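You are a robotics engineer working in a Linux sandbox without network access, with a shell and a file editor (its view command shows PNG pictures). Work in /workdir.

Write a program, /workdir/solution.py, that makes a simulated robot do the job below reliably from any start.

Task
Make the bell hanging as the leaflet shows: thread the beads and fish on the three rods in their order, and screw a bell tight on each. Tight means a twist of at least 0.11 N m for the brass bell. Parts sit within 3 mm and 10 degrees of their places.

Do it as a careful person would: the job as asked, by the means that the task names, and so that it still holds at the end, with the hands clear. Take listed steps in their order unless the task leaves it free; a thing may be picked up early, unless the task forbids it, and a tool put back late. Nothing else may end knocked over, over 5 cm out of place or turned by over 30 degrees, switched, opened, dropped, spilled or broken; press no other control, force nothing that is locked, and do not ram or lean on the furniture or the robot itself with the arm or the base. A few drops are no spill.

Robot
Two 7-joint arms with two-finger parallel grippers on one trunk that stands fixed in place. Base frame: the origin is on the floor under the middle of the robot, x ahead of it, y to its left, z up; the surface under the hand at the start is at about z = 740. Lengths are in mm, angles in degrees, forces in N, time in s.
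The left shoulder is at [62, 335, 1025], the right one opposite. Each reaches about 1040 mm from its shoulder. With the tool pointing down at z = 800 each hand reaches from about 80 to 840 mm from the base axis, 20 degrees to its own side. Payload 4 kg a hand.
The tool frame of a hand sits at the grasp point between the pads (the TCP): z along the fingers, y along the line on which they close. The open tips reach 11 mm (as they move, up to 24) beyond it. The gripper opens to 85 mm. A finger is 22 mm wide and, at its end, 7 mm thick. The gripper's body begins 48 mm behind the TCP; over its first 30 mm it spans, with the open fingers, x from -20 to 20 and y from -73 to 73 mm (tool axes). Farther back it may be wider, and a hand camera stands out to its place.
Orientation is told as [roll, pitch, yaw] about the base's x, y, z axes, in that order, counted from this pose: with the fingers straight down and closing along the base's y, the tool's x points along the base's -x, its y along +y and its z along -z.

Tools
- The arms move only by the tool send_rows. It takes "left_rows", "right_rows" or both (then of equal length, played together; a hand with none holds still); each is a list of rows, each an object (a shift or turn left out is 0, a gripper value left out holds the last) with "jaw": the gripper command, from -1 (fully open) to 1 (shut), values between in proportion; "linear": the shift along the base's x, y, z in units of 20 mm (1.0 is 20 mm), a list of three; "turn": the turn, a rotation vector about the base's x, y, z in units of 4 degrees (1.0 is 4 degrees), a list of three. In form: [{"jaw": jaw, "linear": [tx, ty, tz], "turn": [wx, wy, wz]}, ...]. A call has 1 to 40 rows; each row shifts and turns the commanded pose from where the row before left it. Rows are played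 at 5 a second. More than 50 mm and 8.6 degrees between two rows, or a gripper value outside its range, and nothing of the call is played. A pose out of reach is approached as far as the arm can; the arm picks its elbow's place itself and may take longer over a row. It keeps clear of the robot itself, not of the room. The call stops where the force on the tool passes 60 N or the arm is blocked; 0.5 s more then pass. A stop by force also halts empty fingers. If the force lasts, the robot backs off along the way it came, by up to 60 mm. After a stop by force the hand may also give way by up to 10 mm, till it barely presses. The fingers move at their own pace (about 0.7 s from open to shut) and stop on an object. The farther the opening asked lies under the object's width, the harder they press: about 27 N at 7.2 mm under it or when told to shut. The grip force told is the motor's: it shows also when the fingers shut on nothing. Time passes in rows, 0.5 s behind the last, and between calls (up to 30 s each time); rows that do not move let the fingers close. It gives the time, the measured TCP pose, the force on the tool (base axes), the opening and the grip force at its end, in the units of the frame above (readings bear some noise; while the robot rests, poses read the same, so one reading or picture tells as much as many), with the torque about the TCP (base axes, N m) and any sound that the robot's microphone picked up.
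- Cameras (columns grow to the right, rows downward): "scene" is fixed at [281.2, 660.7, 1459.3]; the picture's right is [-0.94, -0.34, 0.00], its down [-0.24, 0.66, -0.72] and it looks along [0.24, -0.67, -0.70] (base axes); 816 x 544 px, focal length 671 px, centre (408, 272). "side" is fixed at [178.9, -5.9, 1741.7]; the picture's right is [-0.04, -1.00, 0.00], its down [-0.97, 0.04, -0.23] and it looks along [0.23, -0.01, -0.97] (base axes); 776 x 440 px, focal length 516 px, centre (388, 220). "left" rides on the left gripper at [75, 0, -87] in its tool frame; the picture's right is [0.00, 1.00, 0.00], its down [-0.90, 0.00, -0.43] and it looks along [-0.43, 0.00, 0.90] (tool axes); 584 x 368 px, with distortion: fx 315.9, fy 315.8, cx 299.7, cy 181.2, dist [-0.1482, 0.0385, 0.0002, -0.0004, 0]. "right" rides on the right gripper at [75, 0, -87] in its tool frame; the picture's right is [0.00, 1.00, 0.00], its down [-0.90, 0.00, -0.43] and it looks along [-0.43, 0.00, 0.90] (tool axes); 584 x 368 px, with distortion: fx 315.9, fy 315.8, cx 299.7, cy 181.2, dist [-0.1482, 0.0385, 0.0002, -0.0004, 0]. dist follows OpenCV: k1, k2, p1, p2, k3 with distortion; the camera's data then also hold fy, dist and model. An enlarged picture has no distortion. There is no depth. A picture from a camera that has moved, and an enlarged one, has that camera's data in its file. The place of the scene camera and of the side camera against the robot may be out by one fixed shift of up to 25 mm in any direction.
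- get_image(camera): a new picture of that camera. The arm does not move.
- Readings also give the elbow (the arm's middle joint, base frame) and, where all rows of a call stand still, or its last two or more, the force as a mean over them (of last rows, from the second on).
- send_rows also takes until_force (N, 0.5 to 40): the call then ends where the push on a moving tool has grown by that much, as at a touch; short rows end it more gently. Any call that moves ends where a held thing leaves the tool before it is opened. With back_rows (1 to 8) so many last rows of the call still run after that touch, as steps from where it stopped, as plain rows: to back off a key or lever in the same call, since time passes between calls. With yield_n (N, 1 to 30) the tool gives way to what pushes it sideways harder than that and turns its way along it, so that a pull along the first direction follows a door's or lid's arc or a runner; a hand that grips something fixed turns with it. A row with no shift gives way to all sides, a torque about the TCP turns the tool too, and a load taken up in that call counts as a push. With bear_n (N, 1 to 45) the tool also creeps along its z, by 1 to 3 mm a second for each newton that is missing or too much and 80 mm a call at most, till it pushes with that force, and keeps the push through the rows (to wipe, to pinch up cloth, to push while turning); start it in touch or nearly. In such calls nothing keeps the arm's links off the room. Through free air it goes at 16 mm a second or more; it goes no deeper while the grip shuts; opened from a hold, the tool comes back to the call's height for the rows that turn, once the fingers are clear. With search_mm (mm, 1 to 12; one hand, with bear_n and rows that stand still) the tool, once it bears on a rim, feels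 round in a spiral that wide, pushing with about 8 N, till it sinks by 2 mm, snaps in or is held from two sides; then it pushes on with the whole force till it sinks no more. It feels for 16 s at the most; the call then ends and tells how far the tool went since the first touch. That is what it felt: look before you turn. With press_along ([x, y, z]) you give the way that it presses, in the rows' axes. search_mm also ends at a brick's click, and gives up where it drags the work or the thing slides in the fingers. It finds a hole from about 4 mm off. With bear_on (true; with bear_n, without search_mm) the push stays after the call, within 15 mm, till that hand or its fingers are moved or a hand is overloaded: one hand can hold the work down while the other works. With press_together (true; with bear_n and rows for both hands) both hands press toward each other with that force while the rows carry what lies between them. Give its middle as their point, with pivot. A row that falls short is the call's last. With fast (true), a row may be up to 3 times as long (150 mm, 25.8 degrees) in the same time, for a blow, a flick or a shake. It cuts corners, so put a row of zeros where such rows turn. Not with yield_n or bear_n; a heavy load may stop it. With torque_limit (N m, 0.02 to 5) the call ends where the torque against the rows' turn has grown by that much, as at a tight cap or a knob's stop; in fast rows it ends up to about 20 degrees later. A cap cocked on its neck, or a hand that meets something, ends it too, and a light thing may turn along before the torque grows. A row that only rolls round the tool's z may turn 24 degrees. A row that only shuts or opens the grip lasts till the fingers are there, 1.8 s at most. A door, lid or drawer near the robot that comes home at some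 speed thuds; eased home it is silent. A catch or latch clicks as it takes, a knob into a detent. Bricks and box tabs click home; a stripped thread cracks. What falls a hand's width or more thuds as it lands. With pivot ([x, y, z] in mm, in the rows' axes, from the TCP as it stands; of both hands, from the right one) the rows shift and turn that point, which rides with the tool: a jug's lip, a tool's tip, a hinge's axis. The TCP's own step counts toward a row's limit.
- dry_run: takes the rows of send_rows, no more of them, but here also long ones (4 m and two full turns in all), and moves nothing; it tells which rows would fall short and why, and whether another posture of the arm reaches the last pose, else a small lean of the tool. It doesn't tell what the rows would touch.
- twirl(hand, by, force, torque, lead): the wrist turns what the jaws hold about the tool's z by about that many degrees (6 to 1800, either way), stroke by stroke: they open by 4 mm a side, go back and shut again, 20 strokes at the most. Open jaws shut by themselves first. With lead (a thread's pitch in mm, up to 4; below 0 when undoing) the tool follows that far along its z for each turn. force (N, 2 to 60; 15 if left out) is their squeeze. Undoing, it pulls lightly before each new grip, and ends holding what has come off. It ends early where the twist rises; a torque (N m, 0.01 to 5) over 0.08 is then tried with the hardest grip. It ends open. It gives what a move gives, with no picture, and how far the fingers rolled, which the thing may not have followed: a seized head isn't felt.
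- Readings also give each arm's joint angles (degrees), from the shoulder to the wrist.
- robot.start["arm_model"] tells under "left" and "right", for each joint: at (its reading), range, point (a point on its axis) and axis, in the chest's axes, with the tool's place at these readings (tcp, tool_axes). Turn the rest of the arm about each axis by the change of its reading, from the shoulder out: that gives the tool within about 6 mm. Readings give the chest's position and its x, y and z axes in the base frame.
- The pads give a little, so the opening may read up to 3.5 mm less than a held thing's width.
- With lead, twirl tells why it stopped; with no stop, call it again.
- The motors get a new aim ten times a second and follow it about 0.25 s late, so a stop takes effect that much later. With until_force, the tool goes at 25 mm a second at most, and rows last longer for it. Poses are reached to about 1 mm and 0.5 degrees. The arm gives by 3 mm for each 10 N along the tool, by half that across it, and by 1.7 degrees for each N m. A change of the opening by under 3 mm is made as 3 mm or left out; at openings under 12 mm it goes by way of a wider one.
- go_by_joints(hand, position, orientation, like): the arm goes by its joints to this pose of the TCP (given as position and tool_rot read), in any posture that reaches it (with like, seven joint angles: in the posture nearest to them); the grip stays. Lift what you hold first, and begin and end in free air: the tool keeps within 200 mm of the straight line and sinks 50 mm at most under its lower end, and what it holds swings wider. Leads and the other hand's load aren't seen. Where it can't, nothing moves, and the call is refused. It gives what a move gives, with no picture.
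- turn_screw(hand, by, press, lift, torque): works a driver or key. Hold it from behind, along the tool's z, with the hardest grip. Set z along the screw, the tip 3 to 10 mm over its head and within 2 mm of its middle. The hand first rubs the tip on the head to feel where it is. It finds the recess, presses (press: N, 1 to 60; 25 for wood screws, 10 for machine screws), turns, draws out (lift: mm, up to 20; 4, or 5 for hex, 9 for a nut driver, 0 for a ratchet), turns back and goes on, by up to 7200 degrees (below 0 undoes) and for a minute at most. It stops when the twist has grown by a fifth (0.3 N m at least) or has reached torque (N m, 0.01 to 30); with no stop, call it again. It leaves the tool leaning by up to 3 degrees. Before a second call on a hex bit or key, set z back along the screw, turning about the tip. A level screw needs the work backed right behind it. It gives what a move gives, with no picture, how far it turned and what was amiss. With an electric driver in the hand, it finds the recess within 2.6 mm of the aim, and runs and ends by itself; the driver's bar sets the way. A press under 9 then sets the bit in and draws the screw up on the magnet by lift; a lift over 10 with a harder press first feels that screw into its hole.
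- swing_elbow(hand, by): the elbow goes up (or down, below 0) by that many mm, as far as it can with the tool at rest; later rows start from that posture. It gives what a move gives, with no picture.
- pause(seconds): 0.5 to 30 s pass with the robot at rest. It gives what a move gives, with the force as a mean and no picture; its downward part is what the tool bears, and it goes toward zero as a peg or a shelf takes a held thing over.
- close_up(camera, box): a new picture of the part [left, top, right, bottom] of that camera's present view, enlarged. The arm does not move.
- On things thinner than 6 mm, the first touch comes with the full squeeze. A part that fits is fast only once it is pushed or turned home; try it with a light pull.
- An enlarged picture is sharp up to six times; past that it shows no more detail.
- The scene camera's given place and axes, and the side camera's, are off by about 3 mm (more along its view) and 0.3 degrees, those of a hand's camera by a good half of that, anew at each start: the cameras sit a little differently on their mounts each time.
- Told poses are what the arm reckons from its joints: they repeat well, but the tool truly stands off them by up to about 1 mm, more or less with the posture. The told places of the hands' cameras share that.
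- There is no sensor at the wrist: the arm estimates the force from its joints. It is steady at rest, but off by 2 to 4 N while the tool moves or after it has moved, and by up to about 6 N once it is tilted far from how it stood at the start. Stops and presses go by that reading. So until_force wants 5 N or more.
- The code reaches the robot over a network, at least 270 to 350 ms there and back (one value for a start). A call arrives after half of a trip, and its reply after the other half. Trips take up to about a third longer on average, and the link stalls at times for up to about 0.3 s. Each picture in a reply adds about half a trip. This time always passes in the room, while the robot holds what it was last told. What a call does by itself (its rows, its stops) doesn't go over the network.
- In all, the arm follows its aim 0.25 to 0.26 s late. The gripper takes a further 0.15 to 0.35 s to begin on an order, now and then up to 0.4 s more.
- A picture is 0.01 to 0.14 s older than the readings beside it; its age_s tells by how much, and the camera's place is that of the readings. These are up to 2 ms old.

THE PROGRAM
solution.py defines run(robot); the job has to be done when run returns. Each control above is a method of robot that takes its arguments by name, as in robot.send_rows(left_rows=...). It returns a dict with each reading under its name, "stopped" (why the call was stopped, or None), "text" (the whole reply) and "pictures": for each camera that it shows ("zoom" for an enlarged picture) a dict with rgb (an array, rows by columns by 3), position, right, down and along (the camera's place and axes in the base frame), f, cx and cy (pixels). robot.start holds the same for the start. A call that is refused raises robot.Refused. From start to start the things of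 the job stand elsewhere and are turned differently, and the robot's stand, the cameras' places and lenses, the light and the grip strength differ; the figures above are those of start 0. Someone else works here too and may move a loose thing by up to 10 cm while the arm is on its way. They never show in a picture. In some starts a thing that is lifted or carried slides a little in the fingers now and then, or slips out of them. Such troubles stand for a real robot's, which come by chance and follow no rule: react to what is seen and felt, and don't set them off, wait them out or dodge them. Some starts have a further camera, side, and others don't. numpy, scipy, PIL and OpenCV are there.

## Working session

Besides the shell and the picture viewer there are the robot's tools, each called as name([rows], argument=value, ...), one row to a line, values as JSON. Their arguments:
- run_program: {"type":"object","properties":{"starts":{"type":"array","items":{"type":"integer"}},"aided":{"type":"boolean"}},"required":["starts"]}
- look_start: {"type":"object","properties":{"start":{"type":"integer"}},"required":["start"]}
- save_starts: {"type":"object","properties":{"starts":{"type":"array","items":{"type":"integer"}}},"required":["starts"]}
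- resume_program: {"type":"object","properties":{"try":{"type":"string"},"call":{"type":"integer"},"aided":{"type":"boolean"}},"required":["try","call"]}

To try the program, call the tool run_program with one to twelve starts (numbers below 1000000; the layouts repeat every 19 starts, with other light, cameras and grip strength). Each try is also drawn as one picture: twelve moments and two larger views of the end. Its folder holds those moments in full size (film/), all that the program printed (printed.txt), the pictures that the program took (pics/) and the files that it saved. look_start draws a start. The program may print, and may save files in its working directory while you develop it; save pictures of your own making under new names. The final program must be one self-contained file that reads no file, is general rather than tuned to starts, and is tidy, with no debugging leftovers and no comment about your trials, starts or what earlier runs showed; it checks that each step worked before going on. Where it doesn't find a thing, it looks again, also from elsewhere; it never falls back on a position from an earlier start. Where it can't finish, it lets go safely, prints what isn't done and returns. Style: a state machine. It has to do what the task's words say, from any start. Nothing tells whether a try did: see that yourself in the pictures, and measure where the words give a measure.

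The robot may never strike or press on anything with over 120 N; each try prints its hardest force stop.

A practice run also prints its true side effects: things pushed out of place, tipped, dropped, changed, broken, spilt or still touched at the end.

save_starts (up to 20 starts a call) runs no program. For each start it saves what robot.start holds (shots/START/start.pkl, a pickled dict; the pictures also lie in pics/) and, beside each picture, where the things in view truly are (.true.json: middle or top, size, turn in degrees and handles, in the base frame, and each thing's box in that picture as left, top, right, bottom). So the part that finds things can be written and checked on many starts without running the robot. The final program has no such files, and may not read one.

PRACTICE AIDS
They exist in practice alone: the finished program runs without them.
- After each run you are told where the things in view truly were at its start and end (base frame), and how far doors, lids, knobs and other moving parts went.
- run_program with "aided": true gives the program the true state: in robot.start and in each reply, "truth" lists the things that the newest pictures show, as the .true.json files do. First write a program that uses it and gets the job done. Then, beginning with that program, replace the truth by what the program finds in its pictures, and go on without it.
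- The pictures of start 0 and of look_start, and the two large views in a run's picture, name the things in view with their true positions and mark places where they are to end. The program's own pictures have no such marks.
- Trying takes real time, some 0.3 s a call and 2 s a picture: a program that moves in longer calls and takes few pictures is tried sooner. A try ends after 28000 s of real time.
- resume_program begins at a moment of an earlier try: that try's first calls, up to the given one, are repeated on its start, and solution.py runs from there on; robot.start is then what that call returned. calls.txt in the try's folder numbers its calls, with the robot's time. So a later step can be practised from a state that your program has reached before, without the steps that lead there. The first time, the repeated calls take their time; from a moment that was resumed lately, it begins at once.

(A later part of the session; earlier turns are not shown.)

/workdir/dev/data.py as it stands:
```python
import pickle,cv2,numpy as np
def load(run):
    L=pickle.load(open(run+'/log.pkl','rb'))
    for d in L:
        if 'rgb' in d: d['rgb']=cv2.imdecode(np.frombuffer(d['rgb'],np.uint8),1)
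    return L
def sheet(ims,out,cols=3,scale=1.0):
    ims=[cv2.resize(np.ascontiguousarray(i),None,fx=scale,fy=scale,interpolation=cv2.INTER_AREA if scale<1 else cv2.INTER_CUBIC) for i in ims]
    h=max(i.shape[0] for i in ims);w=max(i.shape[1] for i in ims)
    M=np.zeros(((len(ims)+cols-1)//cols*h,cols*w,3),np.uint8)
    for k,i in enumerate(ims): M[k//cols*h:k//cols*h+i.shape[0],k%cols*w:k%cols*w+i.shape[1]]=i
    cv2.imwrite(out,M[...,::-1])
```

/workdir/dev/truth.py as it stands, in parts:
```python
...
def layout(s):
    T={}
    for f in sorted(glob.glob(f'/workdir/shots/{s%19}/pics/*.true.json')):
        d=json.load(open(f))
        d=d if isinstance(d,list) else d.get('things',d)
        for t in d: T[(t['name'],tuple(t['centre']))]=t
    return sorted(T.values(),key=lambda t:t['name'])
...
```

run_program(starts=[20,40,61,81,124,144,164,206,226,246], aided=true)

```text
start 20: the program ran to its end; ended at 296 s after 123 calls; force stops 0; side effects: none; picture: runs/011_start20/film.png
truly, at the start (base frame, mm): red barrel bead middle [570.0, -195.0, 756.0], turned -90.0 degrees; green fish middle [586.0, -79.0, 762.0], turned -150.0 degrees; yellow barrel bead middle [625.0, 72.0, 756.0], turned -69.0 degrees; yellow barrel bead middle [630.0, -205.0, 756.0], turned -90.0 degrees; orange fish middle [690.0, 222.0, 772.0], turned -13.0 degrees; white barrel bead middle [573.0, -157.0, 756.0], turned -26.0 degrees; blue fish middle [563.0, 77.0, 762.0], turned 118.0 degrees; red barrel bead middle [565.0, 137.0, 756.0], turned 31.0 degrees; red barrel bead middle [524.0, -74.0, 756.0], turned 141.0 degrees; green fish middle [503.0, 199.0, 762.0], turned 114.0 degrees; yellow barrel bead middle [682.0, 361.0, 751.0], turned 150.0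 degrees; brass bell middle [672.0, -167.0, 768.0], turned 85.0 degrees; brass bell middle [554.0, -239.0, 768.0], turned -177.0 degrees; brass bell middle [829.0, -12.0, 768.0], turned -83.0 degrees; bell peg strip middle [665.0, -280.0, 757.0], turned -90.0 degrees; fish peg strip middle [665.0, 210.0, 763.0], turned -90.0 degrees
truly, at the end (base frame, mm): red barrel bead middle [570.0, -195.0, 756.0], turned -90.0 degrees; green fish middle [586.0, -79.0, 762.0], turned -150.0 degrees; yellow barrel bead middle [625.0, 72.0, 756.0], turned -69.0 degrees; yellow barrel bead middle [630.0, -205.0, 756.0], turned -90.0 degrees; orange fish middle [690.0, 222.0, 772.0], turned -13.0 degrees; white barrel bead middle [573.0, -157.0, 756.0], turned -26.0 degrees; blue fish middle [563.0, 77.0, 762.0], turned 118.0 degrees; red barrel bead middle [565.0, 137.0, 756.0], turned 31.0 degrees; red barrel bead middle [524.0, -74.0, 756.0], turned 141.0 degrees; green fish middle [503.0, 199.0, 762.0], turned 114.0 degrees; yellow barrel bead middle [682.0, 361.0, 751.0], turned 150.0 degrees; brass bell middle [672.0, -167.0, 768.0], turned 85.0 degrees; brass bell middle [554.0, -239.0, 768.0], turned -177.0 degrees; brass bell middle [829.0, -12.0, 768.0], turned -83.0 degrees
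fly right [586. -79. 857.] fell short [ 10.  51. -31.  70.  26.  66.  44.] [ 14.  49. -23.  71.  20.  64.  48.]
no look brass bell [829. -12. 768.]

start 40: the program ran to its end; ended at 269 s after 127 calls; force stops 0; side effects: none; picture: runs/011_start40/film.png
truly, at the start (base frame, mm): red barrel bead middle [320.0, -71.0, 756.0], turned -118.0 degrees; green fish middle [283.0, 142.0, 762.0], turned -153.0 degrees; yellow barrel bead middle [531.0, 99.0, 756.0], turned 31.0 degrees; yellow barrel bead middle [372.0, -148.0, 756.0], turned 89.0 degrees; orange fish middle [349.0, 166.0, 762.0], turned -88.0 degrees; white barrel bead middle [330.0, -141.0, 756.0], turned -161.0 degrees; blue fish middle [344.0, 31.0, 762.0], turned -147.0 degrees; red barrel bead middle [530.0, 363.0, 756.0], turned -4.0 degrees; red barrel bead middle [264.0, 45.0, 756.0], turned -128.0 degrees; green fish middle [570.0, 220.0, 762.0], turned 169.0 degrees; yellow barrel bead middle [286.0, 345.0, 756.0], turned 152.0 degrees; brass bell middle [323.0, -219.0, 778.0], turned -109.0 degrees; brass bell middle [417.0, -194.0, 768.0], turned 149.0 degrees; brass bell middle [609.0, 87.0, 755.0], turned -113.0 degrees; bell peg strip middle [415.0, -230.0, 757.0], turned -90.0 degrees; hanging bar middle [450.0, 60.0, 825.0], turned -90.0 degrees
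truly, at the end (base frame, mm): red barrel bead middle [320.0, -71.0, 756.0], turned -118.0 degrees; green fish middle [283.0, 142.0, 762.0], turned -153.0 degrees; yellow barrel bead middle [531.0, 99.0, 756.0], turned 31.0 degrees; yellow barrel bead middle [372.0, -148.0, 756.0], turned 89.0 degrees; orange fish middle [349.0, 166.0, 762.0], turned -88.0 degrees; white barrel bead middle [330.0, -141.0, 756.0], turned -161.0 degrees; blue fish middle [344.0, 31.0, 762.0], turned -147.0 degrees; red barrel bead middle [530.0, 363.0, 756.0], turned -4.0 degrees; red barrel bead middle [264.0, 45.0, 756.0], turned -128.0 degrees; green fish middle [570.0, 220.0, 762.0], turned 169.0 degrees; yellow barrel bead middle [286.0, 345.0, 756.0], turned 152.0 degrees; brass bell middle [323.0, -219.0, 778.0], turned -109.0 degrees; brass bell middle [417.0, -194.0, 768.0], turned 149.0 degrees; brass bell middle [609.0, 87.0, 755.0], turned -113.0 degrees; fish peg strip middle [415.0, 260.0, 763.0], turned -90.0 degrees; bell peg strip middle [415.0, -230.0, 757.0], turned -90.0 degrees

start 61: the program ran to its end; ended at 243 s after 126 calls; force stops 0; side effects: none; picture: runs/011_start61/film.png
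truly, at the start (base frame, mm): red barrel bead middle [377.0, -160.0, 756.0], turned 115.0 degrees; green fish middle [474.0, 319.0, 747.0], turned -9.0 degrees; yellow barrel bead middle [543.0, 228.0, 756.0], turned 80.0 degrees; yellow barrel bead middle [445.0, -185.0, 756.0], turned 4.0 degrees; orange fish middle [426.0, 120.0, 769.0], turned -96.0 degrees; white barrel bead middle [371.0, -227.0, 756.0], turned 58.0 degrees; blue fish middle [350.0, -23.0, 762.0], turned 134.0 degrees; red barrel bead middle [301.0, 112.0, 756.0], turned 121.0 degrees; red barrel bead middle [624.0, -160.0, 756.0], turned -98.0 degrees; green fish middle [369.0, 77.0, 762.0], turned 3.0 degrees; yellow barrel bead middle [433.0, 243.0, 756.0], turned -114.0 degrees; brass bell middle [411.0, -311.0, 778.0], turned -91.0 degrees; brass bell middle [481.0, -305.0, 778.0], turned -156.0 degrees; brass bell middle [609.0, -372.0, 768.0], turned 106.0 degrees; bell peg strip middle [465.0, -330.0, 757.0], turned -90.0 degrees; hanging bar middle [500.0, -40.0, 825.0], turned -90.0 degrees
truly, at the end (base frame, mm): red barrel bead middle [377.0, -160.0, 756.0], turned 115.0 degrees; green fish middle [474.0, 319.0, 747.0], turned -9.0 degrees; yellow barrel bead middle [543.0, 228.0, 756.0], turned 80.0 degrees; yellow barrel bead middle [445.0, -185.0, 756.0], turned 4.0 degrees; orange fish middle [426.0, 120.0, 769.0], turned -96.0 degrees; white barrel bead middle [371.0, -227.0, 756.0], turned 58.0 degrees; blue fish middle [350.0, -23.0, 762.0], turned 134.0 degrees; red barrel bead middle [301.0, 112.0, 756.0], turned 121.0 degrees; red barrel bead middle [624.0, -160.0, 756.0], turned -98.0 degrees; green fish middle [369.0, 77.0, 762.0], turned 3.0 degrees; yellow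 barrel bead middle [433.0, 243.0, 756.0], turned -114.0 degrees; brass bell middle [411.0, -311.0, 778.0], turned -91.0 degrees; brass bell middle [481.0, -305.0, 778.0], turned -156.0 degrees; brass bell middle [609.0, -372.0, 768.0], turned 106.0 degrees; bell peg strip middle [465.0, -330.0, 757.0], turned -90.0 degrees

start 81: the program ran to its end; ended at 279 s after 127 calls; force stops 0; side effects: none; picture: runs/011_start81/film.png
truly, at the start (base frame, mm): red barrel bead middle [310.0, -100.0, 756.0], turned -29.0 degrees; green fish middle [467.0, 314.0, 762.0], turned -172.0 degrees; yellow barrel bead middle [297.0, 326.0, 756.0], turned 95.0 degrees; yellow barrel bead middle [435.0, -128.0, 756.0], turned 57.0 degrees; orange fish middle [481.0, 408.0, 760.0], turned 45.0 degrees; white barrel bead middle [335.0, -167.0, 756.0], turned -152.0 degrees; blue fish middle [263.0, 74.0, 762.0], turned 95.0 degrees; red barrel bead middle [354.0, 142.0, 756.0], turned -3.0 degrees; red barrel bead middle [560.0, 100.0, 756.0], turned -28.0 degrees; green fish middle [567.0, 152.0, 762.0], turned -149.0 degrees; yellow barrel bead middle [272.0, 203.0, 756.0], turned 50.0 degrees; brass bell middle [358.0, -221.0, 778.0], turned -108.0 degrees; brass bell middle [381.0, -65.0, 768.0], turned -122.0 degrees; brass bell middle [273.0, -257.0, 768.0], turned -4.0 degrees; hanging bar middle [450.0, 60.0, 825.0], turned -90.0 degrees; bell peg strip middle [415.0, -230.0, 757.0], turned -90.0 degrees
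truly, at the end (base frame, mm): red barrel bead middle [310.0, -100.0, 756.0], turned -29.0 degrees; green fish middle [467.0, 314.0, 762.0], turned -172.0 degrees; yellow barrel bead middle [297.0, 326.0, 756.0], turned 95.0 degrees; yellow barrel bead middle [435.0, -128.0, 756.0], turned 57.0 degrees; orange fish middle [481.0, 408.0, 760.0], turned 45.0 degrees; white barrel bead middle [335.0, -167.0, 756.0], turned -152.0 degrees; blue fish middle [263.0, 74.0, 762.0], turned 95.0 degrees; red barrel bead middle [354.0, 142.0, 756.0], turned -3.0 degrees; red barrel bead middle [560.0, 100.0, 756.0], turned -28.0 degrees; green fish middle [567.0, 152.0, 762.0], turned -149.0 degrees; yellow barrel bead middle [272.0, 203.0, 756.0], turned 50.0 degrees; brass bell middle [358.0, -221.0, 778.0], turned -108.0 degrees; brass bell middle [381.0, -65.0, 768.0], turned -122.0 degrees; brass bell middle [273.0, -257.0, 768.0], turned -4.0 degrees; fish peg strip middle [415.0, 260.0, 763.0], turned -90.0 degrees; bell peg strip middle [415.0, -230.0, 757.0], turned -90.0 degrees

start 124: the program ran to its end; ended at 324 s after 132 calls; force stops 0; side effects: none; picture: runs/011_start124/film.png
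truly, at the start (base frame, mm): red barrel bead middle [485.0, 27.0, 756.0], turned 96.0 degrees; green fish middle [370.0, 444.0, 762.0], turned 86.0 degrees; yellow barrel bead middle [381.0, 182.0, 756.0], turned 78.0 degrees; yellow barrel bead middle [529.0, -45.0, 756.0], turned -145.0 degrees; orange fish middle [313.0, 117.0, 747.0], turned 146.0 degrees; white barrel bead middle [476.0, -15.0, 756.0], turned 86.0 degrees; blue fish middle [367.0, 354.0, 765.0], turned 42.0 degrees; red barrel bead middle [434.0, 212.0, 756.0], turned 93.0 degrees; red barrel bead middle [403.0, -192.0, 748.0], turned 112.0 degrees; green fish middle [478.0, 288.0, 762.0], turned 42.0 degrees; yellow barrel bead middle [350.0, 256.0, 756.0], turned 0.0 degrees; brass bell middle [428.0, 27.0, 768.0], turned 153.0 degrees; brass bell middle [515.0, -130.0, 778.0], turned -90.0 degrees; brass bell middle [562.0, -79.0, 764.0], turned 20.0 degrees; bell peg strip middle [515.0, -130.0, 757.0], turned -90.0 degrees; fish peg strip middle [515.0, 360.0, 763.0], turned -90.0 degrees
truly, at the end (base frame, mm): red barrel bead middle [485.0, 27.0, 756.0], turned 96.0 degrees; green fish middle [370.0, 444.0, 762.0], turned 86.0 degrees; yellow barrel bead middle [381.0, 182.0, 756.0], turned 78.0 degrees; yellow barrel bead middle [529.0, -45.0, 756.0], turned -145.0 degrees; orange fish middle [313.0, 117.0, 747.0], turned 146.0 degrees; white barrel bead middle [476.0, -15.0, 756.0], turned 86.0 degrees; blue fish middle [367.0, 354.0, 765.0], turned 42.0 degrees; red barrel bead middle [434.0, 212.0, 756.0], turned 93.0 degrees; red barrel bead middle [403.0, -192.0, 748.0], turned 112.0 degrees; green fish middle [478.0, 288.0, 762.0], turned 42.0 degrees; yellow barrel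 bead middle [350.0, 256.0, 756.0], turned 0.0 degrees; brass bell middle [428.0, 27.0, 768.0], turned 153.0 degrees; brass bell middle [515.0, -130.0, 778.0], turned -90.0 degrees; brass bell middle [562.0, -79.0, 764.0], turned 20.0 degrees; fish peg strip middle [515.0, 360.0, 763.0], turned -90.0 degrees

start 144: the program ran to its end; ended at 265 s after 126 calls; force stops 0; side effects: none; picture: runs/011_start144/film.png
truly, at the start (base frame, mm): red barrel bead middle [420.0, -245.0, 756.0], turned -90.0 degrees; green fish middle [511.0, 285.0, 762.0], turned -164.0 degrees; yellow barrel bead middle [360.0, 96.0, 756.0], turned -37.0 degrees; yellow barrel bead middle [476.0, -237.0, 756.0], turned 14.0 degrees; orange fish middle [393.0, -97.0, 762.0], turned 140.0 degrees; white barrel bead middle [421.0, -189.0, 756.0], turned -130.0 degrees; blue fish middle [385.0, 257.0, 762.0], turned 116.0 degrees; red barrel bead middle [465.0, 27.0, 756.0], turned 49.0 degrees; red barrel bead middle [412.0, 2.0, 756.0], turned 132.0 degrees; green fish middle [662.0, -156.0, 762.0], turned 154.0 degrees; yellow barrel bead middle [432.0, 234.0, 756.0], turned 117.0 degrees; brass bell middle [402.0, -293.0, 763.0], turned 11.0 degrees; brass bell middle [501.0, -282.0, 763.0], turned 172.0 degrees; brass bell middle [677.0, -289.0, 768.0], turned 142.0 degrees; bell peg strip middle [515.0, -330.0, 757.0], turned -90.0 degrees; hanging bar middle [550.0, -40.0, 825.0], turned -90.0 degrees
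truly, at the end (base frame, mm): red barrel bead middle [420.0, -245.0, 756.0], turned -90.0 degrees; green fish middle [511.0, 285.0, 762.0], turned -164.0 degrees; yellow barrel bead middle [360.0, 96.0, 756.0], turned -37.0 degrees; yellow barrel bead middle [476.0, -237.0, 756.0], turned 14.0 degrees; orange fish middle [393.0, -97.0, 762.0], turned 140.0 degrees; white barrel bead middle [421.0, -189.0, 756.0], turned -130.0 degrees; blue fish middle [385.0, 257.0, 762.0], turned 116.0 degrees; red barrel bead middle [465.0, 27.0, 756.0], turned 49.0 degrees; red barrel bead middle [412.0, 2.0, 756.0], turned 132.0 degrees; green fish middle [662.0, -156.0, 762.0], turned 154.0 degrees; yellow barrel bead middle [432.0, 234.0, 756.0], turned 117.0 degrees; brass bell middle [402.0, -293.0, 763.0], turned 11.0 degrees; brass bell middle [501.0, -282.0, 763.0], turned 172.0 degrees; brass bell middle [677.0, -289.0, 768.0], turned 142.0 degrees; bell peg strip middle [515.0, -330.0, 757.0], turned -90.0 degrees

start 164: the program ran to its end; ended at 281 s after 128 calls; force stops 0; side effects: none; picture: runs/011_start164/film.png
truly, at the start (base frame, mm): red barrel bead middle [320.0, -195.0, 756.0], turned -90.0 degrees; green fish middle [229.0, -87.0, 751.0], turned -27.0 degrees; yellow barrel bead middle [575.0, 242.0, 756.0], turned 91.0 degrees; yellow barrel bead middle [333.0, -127.0, 756.0], turned -7.0 degrees; orange fish middle [345.0, 330.0, 762.0], turned 1.0 degrees; white barrel bead middle [423.0, -159.0, 756.0], turned -147.0 degrees; blue fish middle [353.0, -86.0, 762.0], turned -176.0 degrees; red barrel bead middle [253.0, 28.0, 756.0], turned -75.0 degrees; red barrel bead middle [311.0, -29.0, 756.0], turned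 -21.0 degrees; green fish middle [518.0, -85.0, 762.0], turned -84.0 degrees; yellow barrel bead middle [564.0, -17.0, 756.0], turned 30.0 degrees; brass bell middle [307.0, -298.0, 768.0], turned 41.0 degrees; brass bell middle [369.0, -178.0, 768.0], turned 75.0 degrees; brass bell middle [549.0, -282.0, 768.0], turned -20.0 degrees; bell peg strip middle [415.0, -280.0, 757.0], turned -90.0 degrees; hanging bar middle [450.0, 10.0, 825.0], turned -90.0 degrees
truly, at the end (base frame, mm): red barrel bead middle [320.0, -195.0, 756.0], turned -90.0 degrees; green fish middle [229.0, -87.0, 751.0], turned -27.0 degrees; yellow barrel bead middle [575.0, 242.0, 756.0], turned 91.0 degrees; yellow barrel bead middle [333.0, -127.0, 756.0], turned -7.0 degrees; orange fish middle [345.0, 330.0, 762.0], turned 1.0 degrees; white barrel bead middle [423.0, -159.0, 756.0], turned -147.0 degrees; blue fish middle [353.0, -86.0, 762.0], turned -176.0 degrees; red barrel bead middle [253.0, 28.0, 756.0], turned -75.0 degrees; red barrel bead middle [311.0, -29.0, 756.0], turned -21.0 degrees; green fish middle [518.0, -85.0, 762.0], turned -84.0 degrees; yellow barrel bead middle [564.0, -17.0, 756.0], turned 30.0 degrees; brass bell middle [307.0, -298.0, 768.0], turned 41.0 degrees; brass bell middle [369.0, -178.0, 768.0], turned 75.0 degrees; brass bell middle [549.0, -282.0, 768.0], turned -20.0 degrees; bell peg strip middle [415.0, -280.0, 757.0], turned -90.0 degrees; fish peg strip middle [415.0, 210.0, 763.0], turned -90.0 degrees

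start 206: the program ran to its end; ended at 268 s after 127 calls; force stops 0; side effects: none; picture: runs/011_start206/film.png
truly, at the start (base frame, mm): red barrel bead middle [333.0, -179.0, 756.0], turned -65.0 degrees; green fish middle [565.0, 260.0, 762.0], turned -162.0 degrees; yellow barrel bead middle [339.0, 278.0, 756.0], turned -117.0 degrees; yellow barrel bead middle [376.0, -179.0, 756.0], turned 84.0 degrees; orange fish middle [563.0, 71.0, 762.0], turned -145.0 degrees; white barrel bead middle [400.0, -136.0, 756.0], turned -15.0 degrees; blue fish middle [343.0, 92.0, 762.0], turned -146.0 degrees; red barrel bead middle [568.0, 374.0, 750.0], turned -14.0 degrees; red barrel bead middle [276.0, -232.0, 756.0], turned -12.0 degrees; green fish middle [335.0, 3.0, 762.0], turned 132.0 degrees; yellow barrel bead middle [534.0, -3.0, 756.0], turned -61.0 degrees; brass bell middle [325.0, -275.0, 778.0], turned 35.0 degrees; brass bell middle [415.0, -280.0, 778.0], turned -90.0 degrees; brass bell middle [348.0, -84.0, 768.0], turned -112.0 degrees; hanging bar middle [450.0, 10.0, 825.0], turned -90.0 degrees; bell peg strip middle [415.0, -280.0, 757.0], turned -90.0 degrees
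truly, at the end (base frame, mm): red barrel bead middle [333.0, -179.0, 756.0], turned -65.0 degrees; green fish middle [565.0, 260.0, 762.0], turned -162.0 degrees; yellow barrel bead middle [339.0, 278.0, 756.0], turned -117.0 degrees; yellow barrel bead middle [376.0, -179.0, 756.0], turned 84.0 degrees; orange fish middle [563.0, 71.0, 762.0], turned -145.0 degrees; white barrel bead middle [400.0, -136.0, 756.0], turned -15.0 degrees; blue fish middle [343.0, 92.0, 762.0], turned -146.0 degrees; red barrel bead middle [568.0, 374.0, 750.0], turned -14.0 degrees; red barrel bead middle [276.0, -232.0, 756.0], turned -12.0 degrees; green fish middle [335.0, 3.0, 762.0], turned 132.0 degrees; yellow barrel bead middle [534.0, -3.0, 756.0], turned -61.0 degrees; brass bell middle [325.0, -275.0, 778.0], turned 35.0 degrees; brass bell middle [415.0, -280.0, 778.0], turned -90.0 degrees; brass bell middle [348.0, -84.0, 768.0], turned -112.0 degrees; bell peg strip middle [415.0, -280.0, 757.0], turned -90.0 degrees; fish peg strip middle [415.0, 210.0, 763.0], turned -90.0 degrees

start 226: the program ran to its end; ended at 264 s after 126 calls; force stops 0; side effects: none; picture: runs/011_start226/film.png
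truly, at the start (base frame, mm): red barrel bead middle [342.0, -162.0, 756.0], turned 16.0 degrees; green fish middle [566.0, 259.0, 762.0], turned -121.0 degrees; yellow barrel bead middle [349.0, 364.0, 756.0], turned 24.0 degrees; yellow barrel bead middle [371.0, -87.0, 756.0], turned -32.0 degrees; orange fish middle [260.0, 38.0, 762.0], turned -108.0 degrees; white barrel bead middle [399.0, -131.0, 756.0], turned -33.0 degrees; blue fish middle [410.0, 246.0, 772.0], turned 129.0 degrees; red barrel bead middle [318.0, 106.0, 756.0], turned 50.0 degrees; red barrel bead middle [253.0, -44.0, 756.0], turned -26.0 degrees; green fish middle [559.0, 155.0, 762.0], turned -134.0 degrees; yellow barrel bead middle [255.0, 232.0, 756.0], turned 15.0 degrees; brass bell middle [296.0, -262.0, 764.0], turned -56.0 degrees; brass bell middle [430.0, -221.0, 778.0], turned -5.0 degrees; brass bell middle [529.0, -313.0, 755.0], turned -50.0 degrees; fish peg strip middle [415.0, 260.0, 763.0], turned -90.0 degrees; bell peg strip middle [415.0, -230.0, 757.0], turned -90.0 degrees
truly, at the end (base frame, mm): red barrel bead middle [342.0, -162.0, 756.0], turned 16.0 degrees; green fish middle [566.0, 259.0, 762.0], turned -121.0 degrees; yellow barrel bead middle [349.0, 364.0, 756.0], turned 24.0 degrees; yellow barrel bead middle [371.0, -87.0, 756.0], turned -32.0 degrees; orange fish middle [260.0, 38.0, 762.0], turned -108.0 degrees; white barrel bead middle [399.0, -131.0, 756.0], turned -33.0 degrees; blue fish middle [410.0, 246.0, 772.0], turned 129.0 degrees; red barrel bead middle [318.0, 106.0, 756.0], turned 50.0 degrees; red barrel bead middle [253.0, -44.0, 756.0], turned -26.0 degrees; green fish middle [559.0, 155.0, 762.0], turned -134.0 degrees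; yellow barrel bead middle [255.0, 232.0, 756.0], turned 15.0 degrees; brass bell middle [296.0, -262.0, 764.0], turned -56.0 degrees; brass bell middle [430.0, -221.0, 778.0], turned -5.0 degrees; brass bell middle [529.0, -313.0, 755.0], turned -50.0 degrees; fish peg strip middle [415.0, 260.0, 763.0], turned -90.0 degrees; bell peg strip middle [415.0, -230.0, 757.0], turned -90.0 degrees

start 246: the program ran to its end; ended at 307 s after 131 calls; force stops 0; side effects: none; picture: runs/011_start246/film.png
truly, at the start (base frame, mm): red barrel bead middle [360.0, -24.0, 756.0], turned -65.0 degrees; green fish middle [583.0, 106.0, 762.0], turned 55.0 degrees; yellow barrel bead middle [425.0, 135.0, 756.0], turned 168.0 degrees; yellow barrel bead middle [430.0, -120.0, 756.0], turned -139.0 degrees; orange fish middle [589.0, 301.0, 772.0], turned 111.0 degrees; white barrel bead middle [443.0, -48.0, 756.0], turned 145.0 degrees; blue fish middle [420.0, 40.0, 762.0], turned 87.0 degrees; red barrel bead middle [490.0, 378.0, 756.0], turned -58.0 degrees; red barrel bead middle [331.0, 14.0, 756.0], turned 92.0 degrees; green fish middle [426.0, 352.0, 766.0], turned -42.0 degrees; yellow barrel bead middle [315.0, 461.0, 750.0], turned 141.0 degrees; brass bell middle [390.0, -180.0, 778.0], turned -90.0 degrees; brass bell middle [447.0, -202.0, 778.0], turned 150.0 degrees; brass bell middle [605.0, 3.0, 768.0], turned -141.0 degrees; hanging bar middle [500.0, 110.0, 825.0], turned -90.0 degrees; fish peg strip middle [465.0, 310.0, 763.0], turned -90.0 degrees
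truly, at the end (base frame, mm): red barrel bead middle [360.0, -24.0, 756.0], turned -65.0 degrees; green fish middle [583.0, 106.0, 762.0], turned 55.0 degrees; yellow barrel bead middle [425.0, 135.0, 756.0], turned 168.0 degrees; yellow barrel bead middle [430.0, -120.0, 756.0], turned -139.0 degrees; orange fish middle [589.0, 301.0, 772.0], turned 111.0 degrees; white barrel bead middle [443.0, -48.0, 756.0], turned 145.0 degrees; blue fish middle [420.0, 40.0, 762.0], turned 87.0 degrees; red barrel bead middle [490.0, 378.0, 756.0], turned -58.0 degrees; red barrel bead middle [331.0, 14.0, 756.0], turned 92.0 degrees; green fish middle [426.0, 352.0, 766.0], turned -42.0 degrees; yellow barrel bead middle [315.0, 461.0, 750.0], turned 141.0 degrees; brass bell middle [390.0, -180.0, 778.0], turned -90.0 degrees; brass bell middle [447.0, -202.0, 778.0], turned 150.0 degrees; brass bell middle [605.0, 3.0, 768.0], turned -141.0 degrees; fish peg strip middle [465.0, 310.0, 763.0], turned -90.0 degrees
fly left [616. 237. 933.] fell short [-11.  47. -44.  68.  32.  76. 156.] [-10.  45. -39.  69.  28.  75. 158.]
```

```bash
cd /workdir
python3 - <<'E'
import sys,glob; sys.path.insert(0,'/workdir/dev')
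from data import *
ims=[]
for r in sorted(glob.glob('/workdir/runs/011_*')):
    L=load(r)
    ims+=[[d['rgb'] for d in L if d['tag']=='over'][0],[d['rgb'] for d in L if d['tag']=='leaf'][1]]
sheet(ims,'/workdir/view/a.png',4,.68)
E
```

```text
(no output)
```

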